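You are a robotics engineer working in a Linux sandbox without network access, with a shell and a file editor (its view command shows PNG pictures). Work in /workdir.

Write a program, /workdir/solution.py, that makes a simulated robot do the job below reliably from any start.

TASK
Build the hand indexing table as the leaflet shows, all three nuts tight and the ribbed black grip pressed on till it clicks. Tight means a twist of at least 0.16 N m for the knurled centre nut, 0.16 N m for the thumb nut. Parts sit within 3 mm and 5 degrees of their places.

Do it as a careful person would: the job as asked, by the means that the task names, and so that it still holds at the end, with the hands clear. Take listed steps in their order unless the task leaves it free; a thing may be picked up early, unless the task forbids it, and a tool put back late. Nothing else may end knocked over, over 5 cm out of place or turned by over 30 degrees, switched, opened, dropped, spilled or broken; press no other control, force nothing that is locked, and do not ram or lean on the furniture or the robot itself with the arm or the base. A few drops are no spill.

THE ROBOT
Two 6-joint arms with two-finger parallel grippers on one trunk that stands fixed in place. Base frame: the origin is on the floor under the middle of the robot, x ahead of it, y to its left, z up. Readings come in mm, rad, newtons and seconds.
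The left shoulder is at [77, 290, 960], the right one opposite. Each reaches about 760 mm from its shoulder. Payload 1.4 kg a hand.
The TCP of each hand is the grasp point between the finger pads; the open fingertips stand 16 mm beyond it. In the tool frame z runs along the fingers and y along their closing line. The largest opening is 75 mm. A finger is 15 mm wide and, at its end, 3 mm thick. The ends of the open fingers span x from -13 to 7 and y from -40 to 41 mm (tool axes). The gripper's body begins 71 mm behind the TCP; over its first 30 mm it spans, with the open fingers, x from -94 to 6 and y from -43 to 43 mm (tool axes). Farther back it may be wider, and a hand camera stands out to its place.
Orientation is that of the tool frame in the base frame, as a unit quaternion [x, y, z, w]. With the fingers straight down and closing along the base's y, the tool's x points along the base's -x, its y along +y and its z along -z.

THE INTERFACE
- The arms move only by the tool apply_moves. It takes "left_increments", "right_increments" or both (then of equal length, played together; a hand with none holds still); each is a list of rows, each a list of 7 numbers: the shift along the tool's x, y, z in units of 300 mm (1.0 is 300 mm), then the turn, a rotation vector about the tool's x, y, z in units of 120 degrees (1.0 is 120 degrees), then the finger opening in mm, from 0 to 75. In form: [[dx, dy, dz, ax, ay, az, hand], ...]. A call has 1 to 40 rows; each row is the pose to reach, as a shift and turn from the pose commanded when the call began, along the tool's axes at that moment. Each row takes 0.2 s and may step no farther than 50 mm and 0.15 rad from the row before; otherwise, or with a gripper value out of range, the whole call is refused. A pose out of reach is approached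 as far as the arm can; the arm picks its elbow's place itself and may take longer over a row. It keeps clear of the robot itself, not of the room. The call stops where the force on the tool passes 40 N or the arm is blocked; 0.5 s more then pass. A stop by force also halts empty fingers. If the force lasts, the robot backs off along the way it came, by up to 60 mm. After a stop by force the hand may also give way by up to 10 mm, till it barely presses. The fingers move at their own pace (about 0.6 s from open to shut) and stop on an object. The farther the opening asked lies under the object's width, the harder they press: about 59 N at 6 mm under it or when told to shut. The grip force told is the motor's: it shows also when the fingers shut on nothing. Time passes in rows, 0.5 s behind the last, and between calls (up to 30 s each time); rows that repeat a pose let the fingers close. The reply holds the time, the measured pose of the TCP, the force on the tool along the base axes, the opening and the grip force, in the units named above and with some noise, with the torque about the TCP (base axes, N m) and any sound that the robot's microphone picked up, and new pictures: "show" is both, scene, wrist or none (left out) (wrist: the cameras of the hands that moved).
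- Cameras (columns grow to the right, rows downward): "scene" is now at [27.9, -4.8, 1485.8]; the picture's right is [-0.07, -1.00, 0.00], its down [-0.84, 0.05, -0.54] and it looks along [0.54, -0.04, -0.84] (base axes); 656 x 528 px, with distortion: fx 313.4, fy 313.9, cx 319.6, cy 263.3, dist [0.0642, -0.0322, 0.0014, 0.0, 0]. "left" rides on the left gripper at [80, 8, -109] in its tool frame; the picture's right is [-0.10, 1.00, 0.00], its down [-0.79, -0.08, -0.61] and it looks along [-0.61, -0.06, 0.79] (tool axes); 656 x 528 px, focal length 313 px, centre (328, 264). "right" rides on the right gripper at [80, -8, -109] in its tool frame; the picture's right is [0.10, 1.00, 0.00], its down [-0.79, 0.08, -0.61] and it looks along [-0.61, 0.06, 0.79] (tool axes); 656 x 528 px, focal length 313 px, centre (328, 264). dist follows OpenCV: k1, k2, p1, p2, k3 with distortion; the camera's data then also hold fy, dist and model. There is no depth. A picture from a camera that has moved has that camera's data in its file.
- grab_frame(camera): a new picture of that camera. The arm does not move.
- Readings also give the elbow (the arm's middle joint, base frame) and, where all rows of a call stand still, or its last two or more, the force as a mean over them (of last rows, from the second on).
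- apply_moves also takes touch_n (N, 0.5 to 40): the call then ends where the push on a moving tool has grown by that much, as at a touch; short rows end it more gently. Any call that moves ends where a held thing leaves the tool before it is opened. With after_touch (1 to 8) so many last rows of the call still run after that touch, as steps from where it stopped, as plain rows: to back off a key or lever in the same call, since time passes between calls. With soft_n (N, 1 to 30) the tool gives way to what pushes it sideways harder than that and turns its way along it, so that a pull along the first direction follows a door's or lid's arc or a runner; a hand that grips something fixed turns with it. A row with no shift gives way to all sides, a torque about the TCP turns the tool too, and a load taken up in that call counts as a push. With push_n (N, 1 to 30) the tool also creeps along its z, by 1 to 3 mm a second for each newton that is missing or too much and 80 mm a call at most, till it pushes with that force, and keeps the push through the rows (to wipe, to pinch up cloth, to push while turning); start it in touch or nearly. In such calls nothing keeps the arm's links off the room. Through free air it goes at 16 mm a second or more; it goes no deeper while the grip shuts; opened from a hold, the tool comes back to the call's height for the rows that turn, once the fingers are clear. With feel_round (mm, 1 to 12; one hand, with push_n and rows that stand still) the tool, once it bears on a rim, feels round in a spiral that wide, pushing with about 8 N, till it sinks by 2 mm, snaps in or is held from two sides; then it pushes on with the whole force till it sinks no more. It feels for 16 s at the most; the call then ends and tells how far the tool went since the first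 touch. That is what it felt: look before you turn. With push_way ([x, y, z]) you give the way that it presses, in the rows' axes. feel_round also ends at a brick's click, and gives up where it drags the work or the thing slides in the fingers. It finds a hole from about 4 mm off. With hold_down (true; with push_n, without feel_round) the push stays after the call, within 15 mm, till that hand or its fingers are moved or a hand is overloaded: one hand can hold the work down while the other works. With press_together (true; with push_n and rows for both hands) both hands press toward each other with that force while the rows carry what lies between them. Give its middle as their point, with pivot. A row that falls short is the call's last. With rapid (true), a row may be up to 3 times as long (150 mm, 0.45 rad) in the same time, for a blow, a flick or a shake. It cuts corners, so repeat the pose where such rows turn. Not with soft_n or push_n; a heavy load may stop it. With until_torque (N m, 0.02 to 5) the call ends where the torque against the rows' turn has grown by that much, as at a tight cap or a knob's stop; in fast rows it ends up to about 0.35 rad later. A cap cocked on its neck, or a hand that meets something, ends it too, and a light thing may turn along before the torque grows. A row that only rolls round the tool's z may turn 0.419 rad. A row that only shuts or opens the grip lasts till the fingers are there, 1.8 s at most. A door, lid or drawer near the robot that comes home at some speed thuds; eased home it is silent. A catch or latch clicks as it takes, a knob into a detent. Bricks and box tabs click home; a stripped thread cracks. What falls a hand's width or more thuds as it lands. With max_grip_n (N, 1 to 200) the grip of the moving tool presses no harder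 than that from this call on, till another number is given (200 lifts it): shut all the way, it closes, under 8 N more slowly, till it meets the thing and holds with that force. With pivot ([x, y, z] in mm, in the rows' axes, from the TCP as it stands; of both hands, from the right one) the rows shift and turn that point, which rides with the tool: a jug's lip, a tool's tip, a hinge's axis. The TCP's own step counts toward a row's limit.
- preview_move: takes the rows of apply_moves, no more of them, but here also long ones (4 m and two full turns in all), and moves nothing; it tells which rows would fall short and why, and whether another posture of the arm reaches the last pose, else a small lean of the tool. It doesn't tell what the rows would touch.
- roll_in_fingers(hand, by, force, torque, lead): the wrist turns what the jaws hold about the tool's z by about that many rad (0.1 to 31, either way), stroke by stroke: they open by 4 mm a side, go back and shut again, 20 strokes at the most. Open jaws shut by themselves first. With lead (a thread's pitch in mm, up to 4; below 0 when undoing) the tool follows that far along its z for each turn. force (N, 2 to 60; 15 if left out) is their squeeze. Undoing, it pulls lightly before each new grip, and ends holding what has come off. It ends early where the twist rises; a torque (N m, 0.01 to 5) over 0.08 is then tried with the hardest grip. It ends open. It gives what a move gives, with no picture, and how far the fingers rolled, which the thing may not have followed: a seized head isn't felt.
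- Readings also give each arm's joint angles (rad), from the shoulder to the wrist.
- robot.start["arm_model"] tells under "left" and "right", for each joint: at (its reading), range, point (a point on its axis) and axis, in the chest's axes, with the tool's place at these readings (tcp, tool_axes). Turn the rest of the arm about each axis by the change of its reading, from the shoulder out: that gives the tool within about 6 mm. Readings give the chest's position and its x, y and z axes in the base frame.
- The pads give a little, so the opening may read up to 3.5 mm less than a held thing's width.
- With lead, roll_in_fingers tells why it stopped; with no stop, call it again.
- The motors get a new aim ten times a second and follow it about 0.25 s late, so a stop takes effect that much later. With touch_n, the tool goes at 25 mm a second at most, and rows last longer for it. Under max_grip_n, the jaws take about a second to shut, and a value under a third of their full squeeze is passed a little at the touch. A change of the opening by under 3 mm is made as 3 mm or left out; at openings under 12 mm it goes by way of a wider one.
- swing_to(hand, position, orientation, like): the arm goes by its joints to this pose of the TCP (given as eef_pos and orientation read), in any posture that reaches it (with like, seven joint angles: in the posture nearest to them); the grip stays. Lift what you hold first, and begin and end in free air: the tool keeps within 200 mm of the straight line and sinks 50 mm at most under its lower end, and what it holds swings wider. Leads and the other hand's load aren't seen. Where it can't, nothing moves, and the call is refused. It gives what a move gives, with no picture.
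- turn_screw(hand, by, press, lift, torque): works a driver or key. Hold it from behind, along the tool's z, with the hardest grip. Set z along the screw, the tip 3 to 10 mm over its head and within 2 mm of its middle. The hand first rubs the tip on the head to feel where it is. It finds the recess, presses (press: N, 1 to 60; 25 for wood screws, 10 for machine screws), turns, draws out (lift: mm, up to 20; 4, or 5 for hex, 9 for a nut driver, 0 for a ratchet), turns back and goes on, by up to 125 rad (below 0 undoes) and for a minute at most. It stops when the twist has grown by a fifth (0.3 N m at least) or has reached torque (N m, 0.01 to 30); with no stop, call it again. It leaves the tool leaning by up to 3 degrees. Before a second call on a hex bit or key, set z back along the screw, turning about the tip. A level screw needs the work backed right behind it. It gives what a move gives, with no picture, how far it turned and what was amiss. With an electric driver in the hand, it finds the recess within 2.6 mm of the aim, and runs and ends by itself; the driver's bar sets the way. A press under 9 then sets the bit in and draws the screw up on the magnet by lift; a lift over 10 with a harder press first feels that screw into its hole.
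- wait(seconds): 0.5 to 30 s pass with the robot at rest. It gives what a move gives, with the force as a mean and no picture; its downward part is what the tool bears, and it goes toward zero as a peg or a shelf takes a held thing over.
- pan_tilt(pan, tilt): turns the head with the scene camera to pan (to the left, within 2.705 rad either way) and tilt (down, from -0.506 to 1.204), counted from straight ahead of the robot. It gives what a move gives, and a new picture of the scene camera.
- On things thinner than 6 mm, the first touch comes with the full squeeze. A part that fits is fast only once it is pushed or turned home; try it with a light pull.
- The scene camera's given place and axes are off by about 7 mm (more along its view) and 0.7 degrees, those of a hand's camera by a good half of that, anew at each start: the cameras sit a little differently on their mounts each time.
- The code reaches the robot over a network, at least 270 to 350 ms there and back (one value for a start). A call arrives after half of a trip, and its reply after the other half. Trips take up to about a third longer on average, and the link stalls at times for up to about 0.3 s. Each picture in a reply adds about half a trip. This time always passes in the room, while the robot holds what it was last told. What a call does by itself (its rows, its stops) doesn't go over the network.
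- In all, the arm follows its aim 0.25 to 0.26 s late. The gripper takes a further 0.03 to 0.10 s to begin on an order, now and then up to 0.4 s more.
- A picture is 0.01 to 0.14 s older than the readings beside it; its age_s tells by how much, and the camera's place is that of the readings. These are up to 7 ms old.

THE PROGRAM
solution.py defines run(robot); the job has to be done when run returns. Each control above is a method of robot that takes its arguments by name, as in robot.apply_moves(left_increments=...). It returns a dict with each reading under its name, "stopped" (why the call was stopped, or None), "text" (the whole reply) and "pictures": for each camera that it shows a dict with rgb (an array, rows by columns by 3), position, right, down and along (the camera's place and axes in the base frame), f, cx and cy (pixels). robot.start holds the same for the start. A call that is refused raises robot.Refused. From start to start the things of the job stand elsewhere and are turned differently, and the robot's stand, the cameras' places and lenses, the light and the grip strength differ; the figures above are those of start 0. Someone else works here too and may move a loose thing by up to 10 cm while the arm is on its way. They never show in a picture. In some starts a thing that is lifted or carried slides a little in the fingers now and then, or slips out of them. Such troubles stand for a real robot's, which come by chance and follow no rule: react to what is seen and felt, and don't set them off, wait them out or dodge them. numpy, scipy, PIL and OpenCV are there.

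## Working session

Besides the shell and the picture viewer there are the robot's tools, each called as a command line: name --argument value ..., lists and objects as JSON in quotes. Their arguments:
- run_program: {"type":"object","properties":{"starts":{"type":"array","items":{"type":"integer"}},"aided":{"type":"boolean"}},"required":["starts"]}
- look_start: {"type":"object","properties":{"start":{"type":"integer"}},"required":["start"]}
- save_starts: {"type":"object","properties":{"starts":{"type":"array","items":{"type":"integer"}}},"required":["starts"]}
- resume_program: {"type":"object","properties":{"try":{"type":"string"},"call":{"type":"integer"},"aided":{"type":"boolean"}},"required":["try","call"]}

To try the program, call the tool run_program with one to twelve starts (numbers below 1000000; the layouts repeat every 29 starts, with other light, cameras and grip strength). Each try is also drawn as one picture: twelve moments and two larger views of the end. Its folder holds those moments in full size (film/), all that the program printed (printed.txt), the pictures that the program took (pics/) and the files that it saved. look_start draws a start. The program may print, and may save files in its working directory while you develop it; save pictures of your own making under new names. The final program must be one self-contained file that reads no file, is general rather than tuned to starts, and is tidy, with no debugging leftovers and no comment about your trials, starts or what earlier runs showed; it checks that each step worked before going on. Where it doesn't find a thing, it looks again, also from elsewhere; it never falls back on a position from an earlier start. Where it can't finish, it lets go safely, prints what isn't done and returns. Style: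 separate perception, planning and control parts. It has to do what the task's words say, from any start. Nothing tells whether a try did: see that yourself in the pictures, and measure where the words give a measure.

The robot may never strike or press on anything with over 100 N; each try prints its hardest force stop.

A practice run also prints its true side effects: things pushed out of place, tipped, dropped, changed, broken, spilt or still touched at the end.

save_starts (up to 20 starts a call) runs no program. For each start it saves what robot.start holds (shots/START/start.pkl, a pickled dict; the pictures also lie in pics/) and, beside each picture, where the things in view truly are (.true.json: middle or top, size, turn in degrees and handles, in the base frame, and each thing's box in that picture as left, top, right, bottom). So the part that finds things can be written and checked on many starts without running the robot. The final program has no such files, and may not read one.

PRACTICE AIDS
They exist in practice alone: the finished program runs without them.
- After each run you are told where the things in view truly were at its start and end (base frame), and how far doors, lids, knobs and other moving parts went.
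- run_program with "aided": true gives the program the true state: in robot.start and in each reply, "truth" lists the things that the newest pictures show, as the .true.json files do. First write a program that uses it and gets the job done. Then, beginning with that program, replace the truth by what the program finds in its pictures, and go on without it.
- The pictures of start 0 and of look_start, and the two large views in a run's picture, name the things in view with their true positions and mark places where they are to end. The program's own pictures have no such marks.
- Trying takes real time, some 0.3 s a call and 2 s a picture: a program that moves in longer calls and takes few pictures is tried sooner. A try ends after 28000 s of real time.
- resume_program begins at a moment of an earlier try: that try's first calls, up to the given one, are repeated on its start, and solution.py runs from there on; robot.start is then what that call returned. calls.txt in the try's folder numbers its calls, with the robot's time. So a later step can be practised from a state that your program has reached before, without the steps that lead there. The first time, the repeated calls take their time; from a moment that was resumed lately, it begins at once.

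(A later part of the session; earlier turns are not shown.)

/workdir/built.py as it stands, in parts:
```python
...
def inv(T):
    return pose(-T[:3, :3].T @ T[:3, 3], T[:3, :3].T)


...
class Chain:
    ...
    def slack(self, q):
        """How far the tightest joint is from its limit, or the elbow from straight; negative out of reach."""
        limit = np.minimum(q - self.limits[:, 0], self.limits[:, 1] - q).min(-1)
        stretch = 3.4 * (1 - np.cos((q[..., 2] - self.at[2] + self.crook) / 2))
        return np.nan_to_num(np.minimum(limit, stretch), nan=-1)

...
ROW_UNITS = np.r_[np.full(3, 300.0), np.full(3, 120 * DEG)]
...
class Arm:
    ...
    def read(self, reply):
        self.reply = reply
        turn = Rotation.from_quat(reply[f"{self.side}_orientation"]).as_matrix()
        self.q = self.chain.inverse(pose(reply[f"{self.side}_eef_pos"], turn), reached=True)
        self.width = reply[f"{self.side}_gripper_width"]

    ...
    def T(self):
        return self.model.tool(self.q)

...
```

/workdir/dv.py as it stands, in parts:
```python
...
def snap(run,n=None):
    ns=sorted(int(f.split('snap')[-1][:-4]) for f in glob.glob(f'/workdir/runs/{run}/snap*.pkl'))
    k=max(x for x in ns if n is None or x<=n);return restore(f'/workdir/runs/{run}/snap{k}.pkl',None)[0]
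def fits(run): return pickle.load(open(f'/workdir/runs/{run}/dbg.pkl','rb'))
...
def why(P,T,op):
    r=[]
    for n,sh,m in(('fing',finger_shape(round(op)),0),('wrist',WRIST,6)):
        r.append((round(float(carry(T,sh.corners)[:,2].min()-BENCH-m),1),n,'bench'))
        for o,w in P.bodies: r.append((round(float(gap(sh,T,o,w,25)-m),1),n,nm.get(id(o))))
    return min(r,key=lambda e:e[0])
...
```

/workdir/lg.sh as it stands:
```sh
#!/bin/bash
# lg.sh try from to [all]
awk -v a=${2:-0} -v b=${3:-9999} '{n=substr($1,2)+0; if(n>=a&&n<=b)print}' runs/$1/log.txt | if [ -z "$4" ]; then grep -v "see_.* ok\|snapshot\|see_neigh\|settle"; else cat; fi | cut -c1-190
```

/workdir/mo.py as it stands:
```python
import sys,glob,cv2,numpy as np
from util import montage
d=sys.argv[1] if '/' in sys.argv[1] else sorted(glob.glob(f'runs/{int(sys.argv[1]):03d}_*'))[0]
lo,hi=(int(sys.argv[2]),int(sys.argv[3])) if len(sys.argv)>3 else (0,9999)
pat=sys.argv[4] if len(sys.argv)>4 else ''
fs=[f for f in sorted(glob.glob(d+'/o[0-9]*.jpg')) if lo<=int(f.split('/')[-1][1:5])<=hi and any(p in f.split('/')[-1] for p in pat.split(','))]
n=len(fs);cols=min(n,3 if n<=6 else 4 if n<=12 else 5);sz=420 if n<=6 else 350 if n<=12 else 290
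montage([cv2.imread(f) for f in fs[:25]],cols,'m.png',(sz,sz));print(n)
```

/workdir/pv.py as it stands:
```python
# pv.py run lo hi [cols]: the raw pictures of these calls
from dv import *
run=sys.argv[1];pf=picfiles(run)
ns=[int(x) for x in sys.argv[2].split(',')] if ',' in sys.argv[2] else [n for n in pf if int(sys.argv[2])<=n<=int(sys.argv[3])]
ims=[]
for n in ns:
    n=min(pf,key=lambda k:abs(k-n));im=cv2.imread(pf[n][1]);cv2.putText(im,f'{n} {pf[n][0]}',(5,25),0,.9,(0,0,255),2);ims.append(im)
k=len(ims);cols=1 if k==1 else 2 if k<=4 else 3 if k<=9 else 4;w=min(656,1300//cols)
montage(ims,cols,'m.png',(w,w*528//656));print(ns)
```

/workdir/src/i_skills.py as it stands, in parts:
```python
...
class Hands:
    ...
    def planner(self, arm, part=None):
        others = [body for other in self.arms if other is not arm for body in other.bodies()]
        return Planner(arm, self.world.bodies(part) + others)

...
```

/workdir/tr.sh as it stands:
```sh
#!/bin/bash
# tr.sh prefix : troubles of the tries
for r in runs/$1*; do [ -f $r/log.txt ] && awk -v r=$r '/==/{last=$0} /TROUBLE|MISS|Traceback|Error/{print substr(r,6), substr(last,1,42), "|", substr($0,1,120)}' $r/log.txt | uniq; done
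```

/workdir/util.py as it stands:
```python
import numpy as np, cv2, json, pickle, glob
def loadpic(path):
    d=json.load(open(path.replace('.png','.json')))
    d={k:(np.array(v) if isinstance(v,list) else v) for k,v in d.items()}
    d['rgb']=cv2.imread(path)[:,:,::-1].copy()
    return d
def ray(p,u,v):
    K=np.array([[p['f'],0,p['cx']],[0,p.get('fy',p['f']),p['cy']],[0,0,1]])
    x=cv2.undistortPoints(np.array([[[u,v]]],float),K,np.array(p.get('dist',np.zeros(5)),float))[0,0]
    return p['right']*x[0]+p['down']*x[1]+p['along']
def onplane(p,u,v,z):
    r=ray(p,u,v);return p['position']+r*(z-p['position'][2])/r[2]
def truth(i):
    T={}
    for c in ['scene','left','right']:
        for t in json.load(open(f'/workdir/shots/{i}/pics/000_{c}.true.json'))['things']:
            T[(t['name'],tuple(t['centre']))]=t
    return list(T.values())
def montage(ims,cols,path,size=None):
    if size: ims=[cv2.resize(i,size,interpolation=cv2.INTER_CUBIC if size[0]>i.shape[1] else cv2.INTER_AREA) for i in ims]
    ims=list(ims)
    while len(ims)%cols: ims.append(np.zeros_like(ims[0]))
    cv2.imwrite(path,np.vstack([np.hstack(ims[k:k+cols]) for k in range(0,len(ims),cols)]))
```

run_program --starts '[62,29,31,33,35,37]'

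```text
start 62: the program ran to its end; ended at 1508 s after 554 calls; force stops 0; side effects: none; picture: runs/033_start62/film.png
truly, at the start (base frame, mm): thrust bearing middle [640.0, 121.0, 748.0], turned 72.0 degrees; worm wheel middle [331.0, 130.0, 755.0], turned 137.0 degrees; slotted face plate middle [478.0, 300.0, 753.0], turned -57.0 degrees; worm shaft middle [634.0, -93.0, 760.0], turned 27.0 degrees; half shell middle [657.0, -269.0, 748.0], turned 8.0 degrees; saddle clamp middle [455.0, 15.0, 748.0], turned 71.0 degrees; half shell middle [472.0, -59.0, 748.0], turned -17.0 degrees; saddle clamp middle [587.0, 223.0, 748.0], turned 77.0 degrees; thumb nut middle [546.0, -144.0, 747.0], turned 108.0 degrees; thumb nut middle [545.0, -231.0, 747.0], turned -158.0 degrees; knurled centre nut middle [346.0, 286.0, 747.0], turned -35.0 degrees; ribbed hand grip middle [442.0, -193.0, 764.0], turned -73.0 degrees; brown sample mailer left front ear middle [365.0, -513.0, 741.0], turned to -0.0 degrees (shut 90.0, open 0.0); brown sample mailer front wall middle [364.0, -633.0, 741.0], turned to 0.0 degrees (shut 90.0, open 0.0); brown sample mailer left outer wall middle [450.0, -504.0, 741.0], turned to -0.0 degrees (shut 90.0, open 0.0); brown sample mailer left wall top middle [450.0, -470.0, 741.0], turned to 0.0 degrees (shut 90.0, open 0.0)
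truly, at the end (base frame, mm): worm wheel middle [555.0, 124.0, 786.0], turned -102.0 degrees; slotted face plate middle [555.0, 123.0, 814.0], turned -1.0 degrees; worm shaft middle [511.0, 114.0, 777.0], turned 180.0 degrees; half shell middle [511.0, 79.0, 769.0], turned 90.0 degrees; saddle clamp middle [512.0, 167.0, 785.0], turned -90.0 degrees; half shell middle [512.0, 167.0, 769.0], turned 90.0 degrees; saddle clamp middle [511.0, 79.0, 785.0], turned 90.0 degrees; thumb nut middle [494.0, 167.0, 800.0], turned 58.0 degrees; thumb nut middle [494.0, 79.0, 800.0], turned 13.0 degrees; knurled centre nut middle [555.0, 123.0, 834.0], turned -143.0 degrees; ribbed hand grip middle [511.0, 51.0, 777.0], turned 0.0 degrees; brown sample mailer left front ear middle [365.0, -513.0, 741.0], turned to -0.0 degrees (shut 90.0, open 0.0); brown sample mailer left inner wall middle [450.0, -437.0, 741.0], turned to 0.0 degrees (shut 90.0, open 0.0); brown sample mailer left wall top middle [450.0, -470.0, 741.0], turned to 0.0 degrees (shut 90.0, open 0.0); brown sample mailer left outer wall middle [450.0, -504.0, 741.0], turned to -0.0 degrees (shut 90.0, open 0.0); brown sample mailer front wall middle [364.0, -633.0, 741.0], turned to 0.0 degrees (shut 90.0, open 0.0)
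truly, parts that move: brown sample mailer left front ear turns from 90 (shut) to 0 (open) degrees: -0 at the start, -0 to -0 on the way, -0 at the end; brown sample mailer front wall turns from 90 (shut) to 0 (open) degrees: 0 at the start, 0 to 0 on the way, 0 at the end; brown sample mailer left outer wall turns from 90 (shut) to 0 (open) degrees: -0 at the start, -0 to -0 on the way, -0 at the end; brown sample mailer left wall top turns from 90 (shut) to 0 (open) degrees: 0 at the start, 0 to 0 on the way, 0 at the end; brown sample mailer left inner wall turns from 90 (shut) to 0 (open) degrees: 0 at the start, 0 to 0 on the way, 0 at the end; brown sample mailer left lid wing turns from 90 (shut) to 0 (open) degrees: 0 at the start, 0 to 0 on the way, 0 at the end
thumb nut: it doesn't lie as it did a moment ago
The table is built.

start 29: the program ran to its end; ended at 1420 s after 537 calls; force stops 0; side effects: none; picture: runs/033_start29/film.png
truly, at the start (base frame, mm): thrust bearing middle [450.0, 317.0, 748.0], turned -53.0 degrees; worm wheel middle [450.0, -99.0, 755.0], turned -153.0 degrees; slotted face plate middle [532.0, 151.0, 753.0], turned -3.0 degrees; worm shaft middle [628.0, -136.0, 760.0], turned 20.0 degrees; half shell middle [614.0, 158.0, 748.0], turned -32.0 degrees; saddle clamp middle [526.0, -264.0, 748.0], turned 113.0 degrees; half shell middle [420.0, -339.0, 748.0], turned -113.0 degrees; saddle clamp middle [645.0, -9.0, 748.0], turned 142.0 degrees; thumb nut middle [375.0, -48.0, 747.0], turned 79.0 degrees; thumb nut middle [426.0, 50.0, 747.0], turned -36.0 degrees; knurled centre nut middle [333.0, 77.0, 747.0], turned -59.0 degrees; ribbed hand grip middle [404.0, -246.0, 764.0], turned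 -108.0 degrees; knob holder middle [404.0, -247.0, 744.0], turned -108.0 degrees; worm holder middle [625.0, -126.0, 751.0], turned -72.0 degrees; sample gear middle [455.0, -438.0, 749.0], turned -90.0 degrees
truly, at the end (base frame, mm): worm wheel middle [555.0, 23.0, 786.0], turned -135.0 degrees; slotted face plate middle [555.0, 23.0, 814.0], turned 0.0 degrees; worm shaft middle [511.0, 13.0, 777.0], turned 0.0 degrees; half shell middle [512.0, 67.0, 769.0], turned -90.0 degrees; saddle clamp middle [511.0, -21.0, 785.0], turned 90.0 degrees; half shell middle [511.0, -21.0, 769.0], turned -90.0 degrees; saddle clamp middle [511.0, 67.0, 785.0], turned 90.0 degrees; thumb nut middle [494.0, -21.0, 800.0], turned -161.0 degrees; thumb nut middle [494.0, 67.0, 800.0], turned 103.0 degrees; knurled centre nut middle [555.0, 23.0, 834.0], turned -130.0 degrees; ribbed hand grip middle [511.0, -50.0, 777.0], turned 0.0 degrees; sample gear middle [455.0, -438.0, 749.0], turned -90.0 degrees; brown sample mailer left front ear middle [364.0, -613.0, 741.0], turned to -0.0 degrees (shut 90.0, open 0.0); brown sample mailer left inner wall middle [450.0, -537.0, 741.0], turned to 0.0 degrees (shut 90.0, open 0.0); knob holder middle [405.0, -247.0, 744.0], turned -108.0 degrees; brown sample mailer left wall top middle [450.0, -570.0, 741.0], turned to 0.0 degrees (shut 90.0, open 0.0)
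truly, parts that move: brown sample mailer left front ear turns from 90 (shut) to 0 (open) degrees: -0 at the start, -0 to -0 on the way, -0 at the end; brown sample mailer left inner wall turns from 90 (shut) to 0 (open) degrees: 0 at the start, 0 to 0 on the way, 0 at the end; brown sample mailer left wall top turns from 90 (shut) to 0 (open) degrees: 0 at the start, 0 to 0 on the way, 0 at the end; brown sample mailer left outer wall turns from 90 (shut) to 0 (open) degrees: -0 at the start, -0 to -0 on the way, -0 at the end
thrust bearing: it doesn't lie as it did a moment ago
The table is built.

start 31: the program ran to its end; ended at 1359 s after 500 calls; force stops 0; side effects: none; picture: runs/033_start31/film.png
truly, at the start (base frame, mm): thrust bearing middle [322.0, 98.0, 748.0], turned 166.0 degrees; worm wheel middle [466.0, 272.0, 755.0], turned -34.0 degrees; slotted face plate middle [531.0, 395.0, 753.0], turned -162.0 degrees; worm shaft middle [449.0, -5.0, 760.0], turned 4.0 degrees; half shell middle [593.0, 33.0, 748.0], turned -178.0 degrees; saddle clamp middle [558.0, -89.0, 748.0], turned 172.0 degrees; half shell middle [332.0, -183.0, 748.0], turned 87.0 degrees; saddle clamp middle [340.0, 238.0, 748.0], turned -140.0 degrees; thumb nut middle [323.0, -110.0, 747.0], turned -38.0 degrees; thumb nut middle [538.0, 173.0, 747.0], turned -80.0 degrees; knurled centre nut middle [365.0, 387.0, 747.0], turned 20.0 degrees; ribbed hand grip middle [502.0, -192.0, 764.0], turned -78.0 degrees; worm holder middle [449.0, 5.0, 751.0], turned -88.0 degrees; knob holder middle [503.0, -193.0, 744.0], turned -78.0 degrees; sample gear middle [355.0, -338.0, 749.0], turned -90.0 degrees
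truly, at the end (base frame, mm): slotted face plate middle [455.0, 123.0, 814.0], turned -179.0 degrees; worm shaft middle [411.0, 114.0, 777.0], turned 180.0 degrees; half shell middle [411.0, 167.0, 769.0], turned -90.0 degrees; saddle clamp middle [411.0, 167.0, 785.0], turned 90.0 degrees; half shell middle [411.0, 79.0, 769.0], turned 90.0 degrees; saddle clamp middle [412.0, 79.0, 785.0], turned 90.0 degrees; thumb nut middle [394.0, 167.0, 800.0], turned 7.0 degrees; thumb nut middle [394.0, 79.0, 800.0], turned 34.0 degrees; knurled centre nut middle [455.0, 123.0, 834.0], turned -114.0 degrees; ribbed hand grip middle [411.0, 51.0, 777.0], turned 0.0 degrees; brown sample mailer left inner wall middle [350.0, -437.0, 741.0], turned to 0.0 degrees (shut 90.0, open 0.0); brown sample mailer left front ear middle [265.0, -513.0, 741.0], turned to -0.0 degrees (shut 90.0, open 0.0); brown sample mailer left wall top middle [350.0, -470.0, 741.0], turned to 0.0 degrees (shut 90.0, open 0.0); brown sample mailer left outer wall middle [350.0, -504.0, 741.0], turned to -0.0 degrees (shut 90.0, open 0.0); sample gear middle [355.0, -338.0, 749.0], turned -90.0 degrees; brown sample mailer left back ear middle [436.0, -513.0, 741.0], turned to 0.0 degrees (shut 90.0, open 0.0)
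truly, parts that move: brown sample mailer left front ear turns from 90 (shut) to 0 (open) degrees: -0 at the start, -0 to -0 on the way, -0 at the end; brown sample mailer left inner wall turns from 90 (shut) to 0 (open) degrees: 0 at the start, 0 to 0 on the way, 0 at the end; brown sample mailer left wall top turns from 90 (shut) to 0 (open) degrees: 0 at the start, 0 to 0 on the way, 0 at the end; brown sample mailer left outer wall turns from 90 (shut) to 0 (open) degrees: -0 at the start, -0 to -0 on the way, -0 at the end; brown sample mailer left back ear turns from 90 (shut) to 0 (open) degrees: 0 at the start, 0 to 0 on the way, 0 at the end
half shell: the left arm stopped: stopped in row 6 (left hand): the held thing left the tool; the commanded pose is now the measured one
The table is built.

start 33: the program ran to its end; ended at 1496 s after 546 calls; force stops 0; side effects: none; picture: runs/033_start33/film.png
truly, at the start (base frame, mm): thrust bearing middle [640.0, 121.0, 748.0], turned 72.0 degrees; worm wheel middle [331.0, 130.0, 755.0], turned 137.0 degrees; slotted face plate middle [478.0, 300.0, 753.0], turned -57.0 degrees; worm shaft middle [634.0, -93.0, 760.0], turned 27.0 degrees; half shell middle [657.0, -269.0, 748.0], turned 8.0 degrees; saddle clamp middle [455.0, 15.0, 748.0], turned 71.0 degrees; half shell middle [472.0, -59.0, 748.0], turned -17.0 degrees; saddle clamp middle [587.0, 223.0, 748.0], turned 77.0 degrees; thumb nut middle [546.0, -144.0, 747.0], turned 108.0 degrees; thumb nut middle [545.0, -231.0, 747.0], turned -158.0 degrees; knurled centre nut middle [346.0, 286.0, 747.0], turned -35.0 degrees; ribbed hand grip middle [442.0, -193.0, 764.0], turned -73.0 degrees; brown sample mailer left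 front ear middle [365.0, -513.0, 741.0], turned to -0.0 degrees (shut 90.0, open 0.0); brown sample mailer front wall middle [364.0, -633.0, 741.0], turned to 0.0 degrees (shut 90.0, open 0.0); brown sample mailer left outer wall middle [450.0, -504.0, 741.0], turned to -0.0 degrees (shut 90.0, open 0.0); brown sample mailer left wall top middle [450.0, -470.0, 741.0], turned to 0.0 degrees (shut 90.0, open 0.0)
truly, at the end (base frame, mm): worm wheel middle [555.0, 123.0, 786.0], turned -106.0 degrees; slotted face plate middle [555.0, 123.0, 814.0], turned -1.0 degrees; worm shaft middle [511.0, 114.0, 777.0], turned 180.0 degrees; half shell middle [511.0, 79.0, 769.0], turned 90.0 degrees; saddle clamp middle [511.0, 167.0, 785.0], turned -90.0 degrees; half shell middle [511.0, 167.0, 769.0], turned -90.0 degrees; saddle clamp middle [512.0, 79.0, 785.0], turned 90.0 degrees; thumb nut middle [494.0, 167.0, 800.0], turned 20.0 degrees; thumb nut middle [494.0, 79.0, 800.0], turned 0.0 degrees; knurled centre nut middle [555.0, 123.0, 834.0], turned -151.0 degrees; ribbed hand grip middle [511.0, 51.0, 777.0], turned 0.0 degrees; brown sample mailer left front ear middle [365.0, -513.0, 741.0], turned to -0.0 degrees (shut 90.0, open 0.0); brown sample mailer left inner wall middle [450.0, -437.0, 741.0], turned to 0.0 degrees (shut 90.0, open 0.0); brown sample mailer left wall top middle [450.0, -470.0, 741.0], turned to 0.0 degrees (shut 90.0, open 0.0); brown sample mailer left outer wall middle [450.0, -504.0, 741.0], turned to -0.0 degrees (shut 90.0, open 0.0); brown sample mailer front wall middle [364.0, -633.0, 741.0], turned to 0.0 degrees (shut 90.0, open 0.0)
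truly, parts that move: brown sample mailer left front ear turns from 90 (shut) to 0 (open) degrees: -0 at the start, -0 to -0 on the way, -0 at the end; brown sample mailer front wall turns from 90 (shut) to 0 (open) degrees: 0 at the start, 0 to 0 on the way, 0 at the end; brown sample mailer left outer wall turns from 90 (shut) to 0 (open) degrees: -0 at the start, -0 to -0 on the way, -0 at the end; brown sample mailer left wall top turns from 90 (shut) to 0 (open) degrees: 0 at the start, 0 to 0 on the way, 0 at the end; brown sample mailer left inner wall turns from 90 (shut) to 0 (open) degrees: 0 at the start, 0 to 0 on the way, 0 at the end; brown sample mailer left lid wing turns from 90 (shut) to 0 (open) degrees: 0 at the start, 0 to 0 on the way, 0 at the end
The table is built.

start 35: the program ran to its end; ended at 2342 s after 746 calls; force stops 0; side effects: none; picture: runs/033_start35/film.png
truly, at the start (base frame, mm): thrust bearing middle [384.0, -12.0, 748.0], turned -23.0 degrees; worm wheel middle [580.0, 349.0, 755.0], turned 12.0 degrees; slotted face plate middle [531.0, 186.0, 753.0], turned 168.0 degrees; worm shaft middle [517.0, -106.0, 760.0], turned -3.0 degrees; half shell middle [678.0, -38.0, 748.0], turned -1.0 degrees; saddle clamp middle [404.0, 50.0, 748.0], turned -114.0 degrees; half shell middle [632.0, 84.0, 748.0], turned -34.0 degrees; saddle clamp middle [347.0, 141.0, 748.0], turned -111.0 degrees; thumb nut middle [391.0, -293.0, 747.0], turned -36.0 degrees; thumb nut middle [445.0, 4.0, 747.0], turned 178.0 degrees; knurled centre nut middle [330.0, 231.0, 747.0], turned -11.0 degrees; ribbed hand grip middle [440.0, -139.0, 764.0], turned -103.0 degrees; knob holder middle [439.0, -139.0,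 744.0], turned -103.0 degrees; worm holder middle [518.0, -96.0, 751.0], turned -96.0 degrees; sample gear middle [455.0, -388.0, 749.0], turned -90.0 degrees
truly, at the end (base frame, mm): thrust bearing middle [555.0, 73.0, 762.0], turned 7.0 degrees; worm wheel middle [555.0, 73.0, 786.0], turned -20.0 degrees; slotted face plate middle [531.0, 186.0, 753.0], turned 168.0 degrees; worm shaft middle [323.0, -50.0, 750.0], turned -110.0 degrees; half shell middle [511.0, 117.0, 769.0], turned 89.0 degrees; saddle clamp middle [404.0, 50.0, 748.0], turned -114.0 degrees; half shell middle [511.0, 29.0, 769.0], turned -90.0 degrees; saddle clamp middle [347.0, 141.0, 748.0], turned -111.0 degrees; thumb nut middle [391.0, -293.0, 747.0], turned -36.0 degrees; thumb nut middle [445.0, 4.0, 747.0], turned 178.0 degrees; knurled centre nut middle [330.0, 231.0, 747.0], turned -11.0 degrees; ribbed hand grip middle [440.0, -139.0, 764.0], turned -103.0 degrees; brown sample mailer left front ear middle [364.0, -563.0, 741.0], turned to -0.0 degrees (shut 90.0, open 0.0); sample gear middle [455.0, -388.0, 749.0], turned -90.0 degrees; brown sample mailer left inner wall middle [450.0, -487.0, 741.0], turned to 0.0 degrees (shut 90.0, open 0.0); brown sample mailer left wall top middle [450.0, -520.0, 741.0], turned to 0.0 degrees (shut 90.0, open 0.0)
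truly, parts that move: brown sample mailer left front ear turns from 90 (shut) to 0 (open) degrees: -0 at the start, -0 to -0 on the way, -0 at the end; brown sample mailer left inner wall turns from 90 (shut) to 0 (open) degrees: 0 at the start, 0 to 0 on the way, 0 at the end; brown sample mailer left wall top turns from 90 (shut) to 0 (open) degrees: 0 at the start, 0 to 0 on the way, 0 at the end; brown sample mailer left outer wall turns from 90 (shut) to 0 (open) degrees: -0 at the start, -0 to -0 on the way, -0 at the end; brown sample mailer left lid wing turns from 90 (shut) to 0 (open) degrees: 0 at the start, 0 to 0 on the way, 0 at the end; brown sample mailer left back ear turns from 90 (shut) to 0 (open) degrees: 0 at the start, 0 to 0 on the way, 0 at the end
half shell: the left arm stopped: stopped in row 4 (left hand): the held thing left the tool; the commanded pose is now the measured one
worm shaft: it has slid too far in the fingers
worm shaft: the right hand is held off its way
worm shaft: it isn't to be found
worm shaft: it isn't to be found
worm shaft: it isn't to be found
worm shaft: it isn't to be found
worm shaft: it isn't to be found
worm shaft: it isn't to be found
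worm shaft: it isn't to be found
worm shaft: it isn't to be found
worm shaft: given up
Not fitted: worm shaft, saddle clamp, saddle clamp, thumb nut, thumb nut, hand grip, face plate, centre nut

start 37: the program ran to its end; ended at 1491 s after 540 calls; force stops 0; side effects: none; picture: runs/033_start37/film.png
truly, at the start (base frame, mm): thrust bearing middle [394.0, 73.0, 748.0], turned -180.0 degrees; worm wheel middle [364.0, 264.0, 755.0], turned 66.0 degrees; slotted face plate middle [559.0, 152.0, 753.0], turned -167.0 degrees; worm shaft middle [562.0, -192.0, 760.0], turned 5.0 degrees; half shell middle [324.0, -24.0, 748.0], turned -30.0 degrees; saddle clamp middle [384.0, 170.0, 748.0], turned -42.0 degrees; half shell middle [577.0, 31.0, 748.0], turned 65.0 degrees; saddle clamp middle [345.0, -414.0, 748.0], turned 41.0 degrees; thumb nut middle [364.0, -299.0, 747.0], turned 28.0 degrees; thumb nut middle [307.0, -98.0, 747.0], turned -161.0 degrees; knurled centre nut middle [585.0, -60.0, 747.0], turned 76.0 degrees; ribbed hand grip middle [407.0, -219.0, 764.0], turned -55.0 degrees; knob holder middle [408.0, -219.0, 744.0], turned -55.0 degrees; worm holder middle [561.0, -182.0, 751.0], turned -88.0 degrees
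truly, at the end (base frame, mm): worm wheel middle [505.0, -27.0, 786.0], turned 152.0 degrees; slotted face plate middle [505.0, -27.0, 814.0], turned 180.0 degrees; worm shaft middle [461.0, -36.0, 777.0], turned 180.0 degrees; half shell middle [461.0, -71.0, 769.0], turned -90.0 degrees; saddle clamp middle [461.0, 17.0, 785.0], turned -90.0 degrees; half shell middle [461.0, 17.0, 769.0], turned 90.0 degrees; saddle clamp middle [461.0, -71.0, 785.0], turned -90.0 degrees; thumb nut middle [444.0, 17.0, 800.0], turned -175.0 degrees; thumb nut middle [444.0, -71.0, 800.0], turned -54.0 degrees; knurled centre nut middle [505.0, -27.0, 834.0], turned -48.0 degrees; ribbed hand grip middle [461.0, -99.0, 777.0], turned 180.0 degrees; sample gear middle [405.0, -488.0, 749.0], turned -90.0 degrees; brown sample mailer left inner wall middle [400.0, -587.0, 741.0], turned to 0.0 degrees (shut 90.0, open 0.0); brown sample mailer left wall top middle [400.0, -620.0, 741.0], turned to 0.0 degrees (shut 90.0, open 0.0); brown sample mailer left front ear middle [314.0, -663.0, 741.0], turned to -0.0 degrees (shut 90.0, open 0.0); brown sample mailer left outer wall middle [400.0, -654.0, 741.0], turned to -0.0 degrees (shut 90.0, open 0.0)
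truly, parts that move: brown sample mailer left inner wall turns from 90 (shut) to 0 (open) degrees: 0 at the start, 0 to 0 on the way, 0 at the end; brown sample mailer left wall top turns from 90 (shut) to 0 (open) degrees: 0 at the start, 0 to 0 on the way, 0 at the end; brown sample mailer left front ear turns from 90 (shut) to 0 (open) degrees: -0 at the start, -0 to -0 on the way, -0 at the end; brown sample mailer left outer wall turns from 90 (shut) to 0 (open) degrees: -0 at the start, -0 to -0 on the way, -0 at the end
The table is built.
```

```bash
cd /workdir; ./tr.sh 033; n=$(grep -n "== worm shaft" runs/033_start35/log.txt | head -1 | sed 's/.*\[\([0-9]*\)\].*/\1/'); echo $n; ./lg.sh 033_start35 $n $((n+26)) all; python3 pv.py 033_start35 $n $((n+26))
```

```text
033_start29 [67] == thrust bearing left final lean 25  | [69] TROUBLE it doesn't lie as it did a moment ago
033_start31 [136] == half shell left STAGE lean 30 t 3 | [141] TROUBLE the left arm stopped: stopped in row 6 (left hand): the held thing left the tool; the commanded pose is no
033_start35 [211] == half shell left final lean 15 t 5 | [218] TROUBLE the left arm stopped: stopped in row 4 (left hand): the held thing left the tool; the commanded pose is no
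033_start35 [305] == worm shaft right final lean 12 t  | [314] TROUBLE it has slid too far in the fingers
033_start35 [326] == worm shaft right final lean 10 t  | [338] TROUBLE the right hand is held off its way
033_start35 [326] == worm shaft right final lean 10 t  | [397] TROUBLE it isn't to be found
033_start35 [326] == worm shaft right final lean 10 t  | [447] TROUBLE it isn't to be found
033_start35 [326] == worm shaft right final lean 10 t  | [497] TROUBLE it isn't to be found
033_start35 [326] == worm shaft right final lean 10 t  | [547] TROUBLE it isn't to be found
033_start35 [326] == worm shaft right final lean 10 t  | [597] TROUBLE it isn't to be found
033_start35 [326] == worm shaft right final lean 10 t  | [647] TROUBLE it isn't to be found
033_start35 [326] == worm shaft right final lean 10 t  | [697] TROUBLE it isn't to be found
033_start35 [326] == worm shaft right final lean 10 t  | [745] TROUBLE it isn't to be found
033_start62 [341] == thumb nut right final lean 40 t 8 | [343] TROUBLE it doesn't lie as it did a moment ago
305
[305] see_part right worm shaft+ ok sup [0.45 0.3 ] n 635 d [-1.71  1.19 -1.29  0.    0.04 -0.95] cam moved [ 0.05 -0.06  0.32] 0.5s
[305] see_part right hand grip+ ok sup [0.54 0.54] n 584 d [-0.94  1.29 -0.85 -0.47  0.24  0.12] cam moved [-0.1  -0.22  0.25] 0.3s
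[305] == worm shaft right final lean 12 t 775.3
[306]   settle r err [ 0.9 -0.6  0.3] extra weight 0.09 w 30.1
[307] see_part right worm shaft+ ok sup [0.49 0.31] n 600 d [ 0.02 -1.07 -0.35 -0.11  0.07 -0.1 ] cam moved [-0.03 -0.01  0.12] 0.4s
[310]    gripped 10.8 53.5 room 6.0
[312] see_load right worm shaft ok sup [0.29 0.33 0.23 0.25 0.22 0.24 0.25 0.39 0.33 0.23 0.2  0.18 0.18 0.2  0.07] n 304 d [ 1.36 -0.03  0.08  0.27 -0.71 -1.18] cam moved [0. 0. 0.] 1.0s
[313]   travel right 3 off 6.1
[314] see_base right base ok sup [0.43] n 630 d [-1.2  -0.86  0.08 -0.08 -0.03 -0.06] cam moved [ 1.18  0.55 -0.02] 0.2s
[314] see_load right worm shaft ok sup [0.33 0.44] n 297 d [-1.11  1.44 -3.98 -2.09  0.63  0.74] cam moved [0. 0. 0.] 0.1s
[314] TROUBLE it has slid too far in the fingers
[316] see_base right base ok sup [0.45] n 614 d [ 0.39 -0.57  0.61 -0.04 -0.01 -0.08] cam moved [-0.34  0.3  -0.47] 0.2s
[316] see_load right worm shaft ok sup [0.44 0.45] n 295 d [-0.22  0.63 -3.51  0.06 -0.12  0.03] cam moved [0. 0. 0.] 0.1s
[318]   travel right 3 off 2.1
[319] see_base right base ok sup [0.5] n 681 d [-0.86  0.5  -0.47 -0.15 -0.07  0.17] cam moved [ 0.67 -0.34  0.33] 0.1s
[319] see_load right worm shaft ok sup [0.31 0.34 0.18 0.17 0.17 0.2  0.27 0.36 0.33 0.24 0.14 0.14 0.09 0.15 0.13] n 300 d [-0.14  1.45 -0.14 -0.52 -0.25  0.18] cam moved [0. 0. 0.] 1.0s
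[324] see_base right base ok sup [0.48] n 957 d [-0.67  0.63  0.22 -0.02 -0.    0.09] cam moved [ 0.46 -0.35 -0.14] 0.2s
[324] see_part right worm shaft ok sup [0.29 0.22] n 337 d [-1.99 -1.3   0.05 -0.11 -0.01  0.72] cam moved [-0.03  0.03  0.01] 0.7s
[325]   travel right 1 off 1.7
[326] see_base right base ok sup [0.52] n 668 d [ 1.33 -1.73  0.03  0.03 -0.13 -0.17] cam moved [-0.63  1.2   0.25] 0.2s
[326] see_part right worm shaft ok sup [0.27 0.23] n 319 d [ 0.13 -0.38 -1.57 -0.09 -0.02  0.12] cam moved [-0.03  0.08  0.17] 0.7s
[326] see_part right saddle clamp ok sup [0.73 0.73] n 234 d [ 1.17 -0.76 -1.5  -0.62  0.08  2.51] cam moved [0.06 0.15 0.24] 0.2s
[326] see_part right thumb nut ok sup [0.7 0.7] n 138 d [-1.31 -0.37  2.24  0.1   0.23  3.16] cam moved [-0.01  0.01 -0.15] 0.1s
[326] == worm shaft right final lean 10 t 827.2
[327]   settle r err [0.2 2.3 0. ] extra weight 0.02 w 30.3
[328] see_base right base ok sup [0.58] n 336 d [ 0.7   0.16 -0.45 -0.08 -0.22  0.05] cam moved [-0.26 -0.16  0.66] 0.1s
[328] see_part right worm shaft ok sup [0.34 0.21] n 280 d [ 0.47  0.59  0.04 -0.12 -0.04 -0.14] cam moved [-0.04  0.03  0.  ] 0.5s
[305, 307, 312, 314, 316, 319, 324, 326, 328]
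```

View /workdir/m.png

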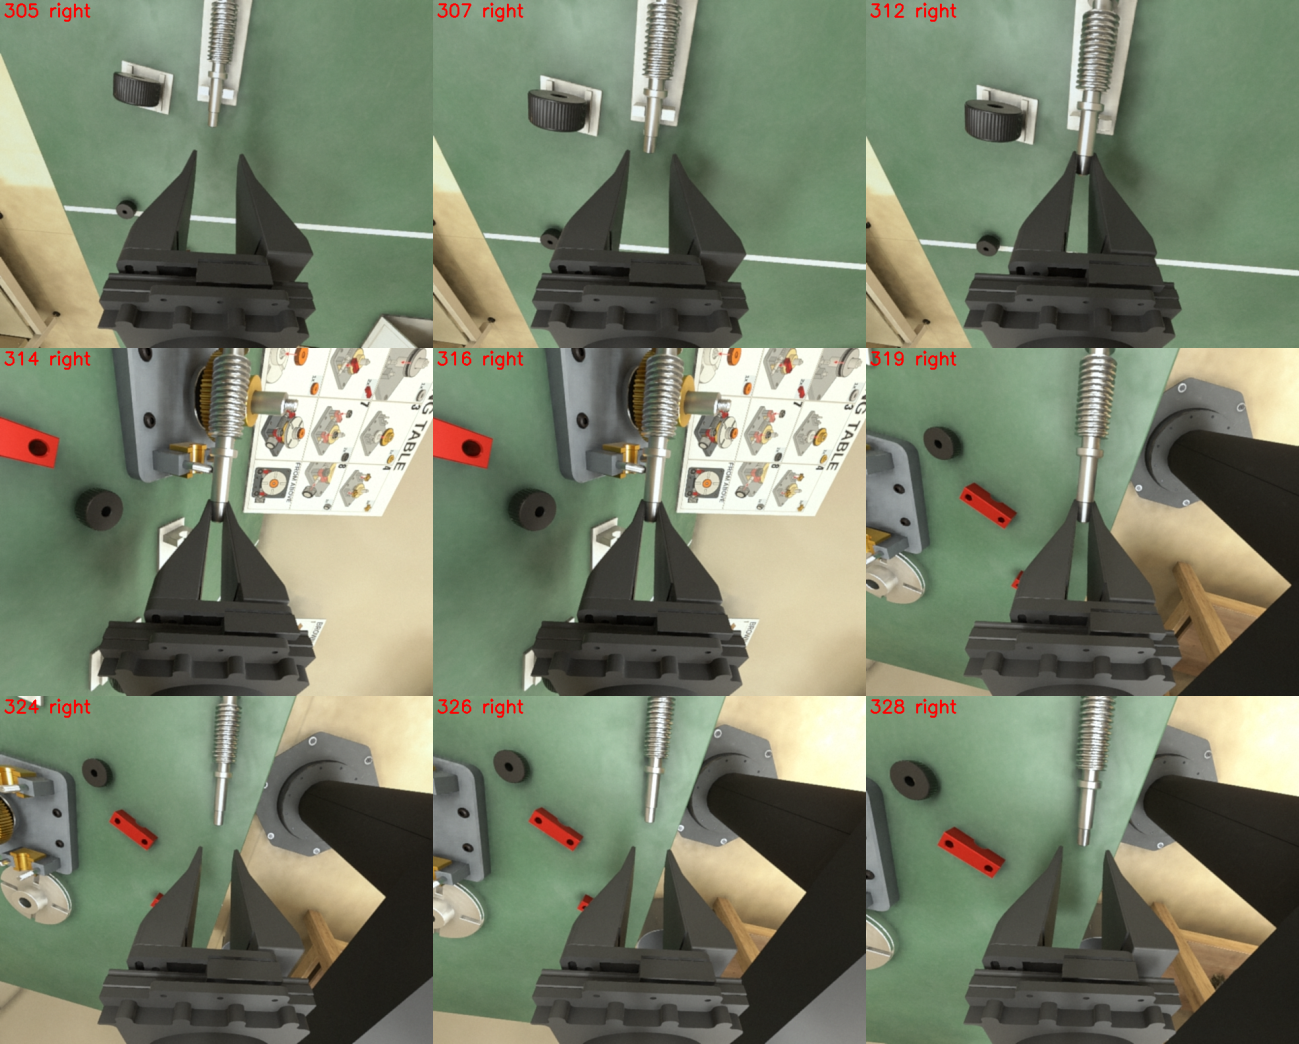

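```bash
cd /workdir; ./lg.sh 033_start35 329 352 all; python3 - <<'E'
import subprocess
E
python3 mo.py runs/033_start35 305 352 load,part; cp m.png m2.png; python3 pv.py 033_start35 333 352
```

```text
[332]    gripped 9.2 54.0 room 6.0
[334] see_base right base ok sup [0.59] n 289 d [ 0.3   0.28 -0.08 -0.08 -0.22  0.11] cam moved [ 0.03 -0.15  0.39] 0.1s
[334] see_load right worm shaft ok sup [0.36 0.36 0.16 0.15 0.17 0.16 0.22 0.29 0.36 0.23 0.15 0.12 0.1  0.09 0.12] n 273 d [ 0.09  1.77 -1.55 -1.89 -0.48 -0.07] cam moved [0. 0. 0.] 1.0s
[336]   travel right 3 off 2.1
[337] see_base right base ok sup [0.47] n 576 d [ 0.3  -2.09  0.05  0.02 -0.01 -0.12] cam moved [-0.25  1.72 -0.03] 0.2s
[337] see_load right worm shaft ok sup [0.37 0.38 0.27 0.24 0.2  0.21 0.23 0.3  0.37 0.32 0.21 0.21 0.17 0.13 0.13] n 270 d [-0.17  0.27  0.85  1.07 -0.77  0.37] cam moved [0. 0. 0.] 1.0s
[338] TROUBLE the right hand is held off its way
[340] see_base right base ok sup [0.48] n 763 d [ 0.85 -1.15  0.08 -0.1   0.05 -0.21] cam moved [-0.83  0.47 -0.19] 0.2s
[340] see_load right worm shaft ok sup [0.28 0.33 0.24 0.21 0.18 0.17 0.16 0.2  0.29 0.34 0.2  0.18 0.13 0.13 0.12] n 272 d [ 0.06  1.87 -2.89 -3.23  1.36 -0.24] cam moved [0. 0. 0.] 0.9s
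[341]   travel right 3 off 2.0
[342] see_base right base ok sup [0.52] n 790 d [-1.73 -0.83  0.03  0.17  0.11  0.06] cam moved [ 1.21  1.32 -0.06] 0.3s
[342] see_load right worm shaft ok sup [0.31 0.31 0.16 0.16 0.13 0.15 0.19 0.2  0.31 0.34 0.18 0.12 0.08 0.06 0.12] n 273 d [ 0.41  1.25 -5.22 -4.86  0.38 -0.45] cam moved [0. 0. 0.] 1.0s
[347] see_base right base ok sup [0.49] n 1274 d [ 0.46 -1.31 -0.23 -0.03  0.1  -0.08] cam moved [-0.52  0.84 -0.11] 0.3s
[347] see_part right worm shaft NO sup [0.24 0.24] n 322 d [-0.6   1.96 -0.47 -0.14 -0.04  0.45] cam moved [0. 0. 0.] 0.6s
[348]   travel right 1 off 2.3
[349] see_base right base ok sup [0.52] n 321 d [ 0.03  2.05 -0.15  0.01  0.03  0.08] cam moved [-0.28 -1.44  0.03] 0.2s
[349] see_part right worm shaft NO sup [0.27 0.19 0.11] n 447 d [-1.92  2.43  0.59 -0.05  0.02  0.42] cam moved [0. 0. 0.] 2.3s
[350]   travel right 1 off 0.7
[352]   travel right 1 off 1.2
15
[334, 337, 340, 342, 347, 349, 351]
```

View /workdir/m2.png

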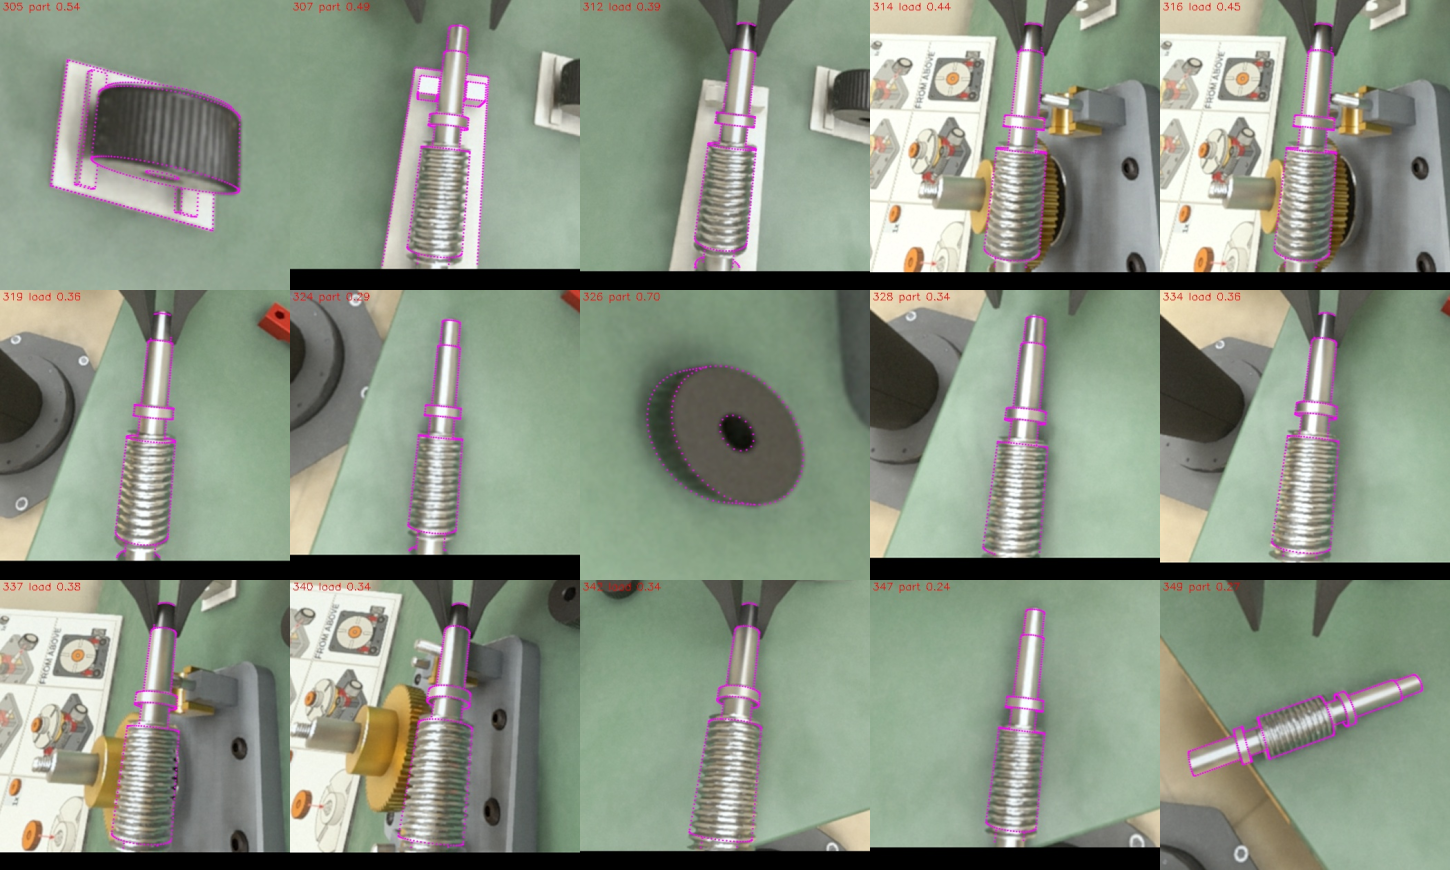

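View /workdir/m.png

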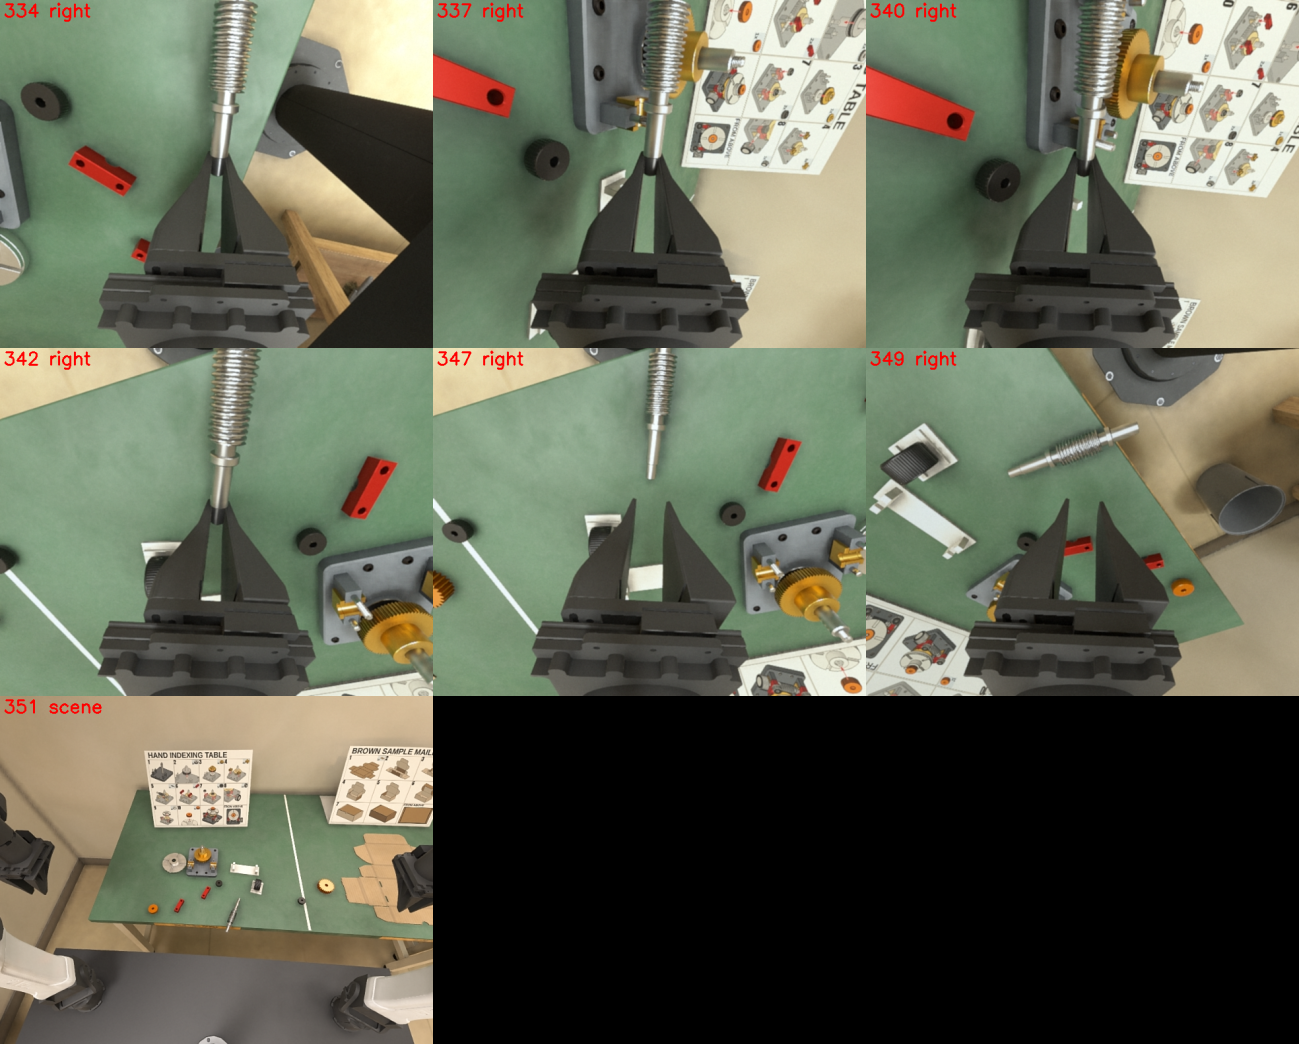

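```bash
cd /workdir; export OMP_NUM_THREADS=1 OPENBLAS_NUM_THREADS=1; cat > t7.py <<'E'
from dv import *
run='033_start35';F,R=fits(run);J=snap(run,305);arm=J.hands.arms[1];W=J.world
calls=[(n,k,r) for n,k,r in R if n!='preview_move']
for n in (313,336,338,339):
    _,k,r=calls[n-1];arm.read(r);print(n,len(k.get('right_increments',[])),arm.q.round(2),'slack %.2f'%arm.chain.slack(arm.q),(inv(W.base)@arm.T)[:3,3].round(1),arm.T[:3,2].round(2),r['right_wrist_force'],r['right_wrist_torque'],np.array(k['right_increments'][-1][:6])*ROW_UNITS)
    print(why(J.hands.planner(arm),arm.T,10))
for p in W.parts:
    if p.loose: print(p.kind.name,(inv(W.base)@p.T)[:3,3].round())
print(arm.chain.limits)
E
python3 t7.py
```

```text
313 20 [ 0.68  0.75  2.2  -0.85  1.98  1.9 ] slack 0.16 [-71.6 -71.8  71.5] [ 0.86  0.18 -0.47] [-0.1, -0.4, -0.7] [-0.12, 0.03, 0.01] [161.68 -37.75  23.92  -1.18   0.04  -0.27]
(2.2, 'wrist', 'wrist')
336 3 [ 0.67  0.75  2.2  -0.83  1.97  1.88] slack 0.17 [-74.3 -73.1  64.8] [ 0.85  0.17 -0.5 ] [-1.4, -1.2, -0.8] [-0.14, 0.09, 0.0] [-12.43 -60.47  17.59   0.    -0.    -0.  ]
(5.9, 'wrist', 'wrist')
338 16 [ 0.66  0.81  2.14 -0.79  1.91  1.87] slack 0.19 [-70.1 -63.9  46. ] [ 0.82  0.21 -0.53] [-10.0, -4.4, 4.6] [-0.07, -0.01, 0.18] [-0.31  5.15 24.94 -0.01  0.    0.01]
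(3.8, 'fing', 'base')
339 4 [ 0.67  0.81  2.14 -0.79  1.91  1.87] slack 0.19 [-71.4 -62.7  46.6] [ 0.82  0.22 -0.53] [-0.4, 0.2, -0.8] [-0.1, -0.02, 0.04] [  9.36 -15.71 -12.14   0.05   0.05  -0.04]
(2.7, 'fing', 'base')
worm shaft [ -37. -169.   20.]
saddle clamp [-150.  -23.    0.]
saddle clamp [-207.   68.    0.]
thumb nut [-110.  -69.    0.]
thumb nut [-162. -365.    0.]
hand grip [-116. -213.   24.]
face plate [-24. 113.   0.]
centre nut [-224.  158.    0.]
sample gear [-104. -460.    0.]
[[-2.58  3.02]
 [-1.54  2.06]
 [ 0.03  3.05]
 [-1.54  1.54]
 [ 0.03  3.11]
 [-2.06  2.06]]
```

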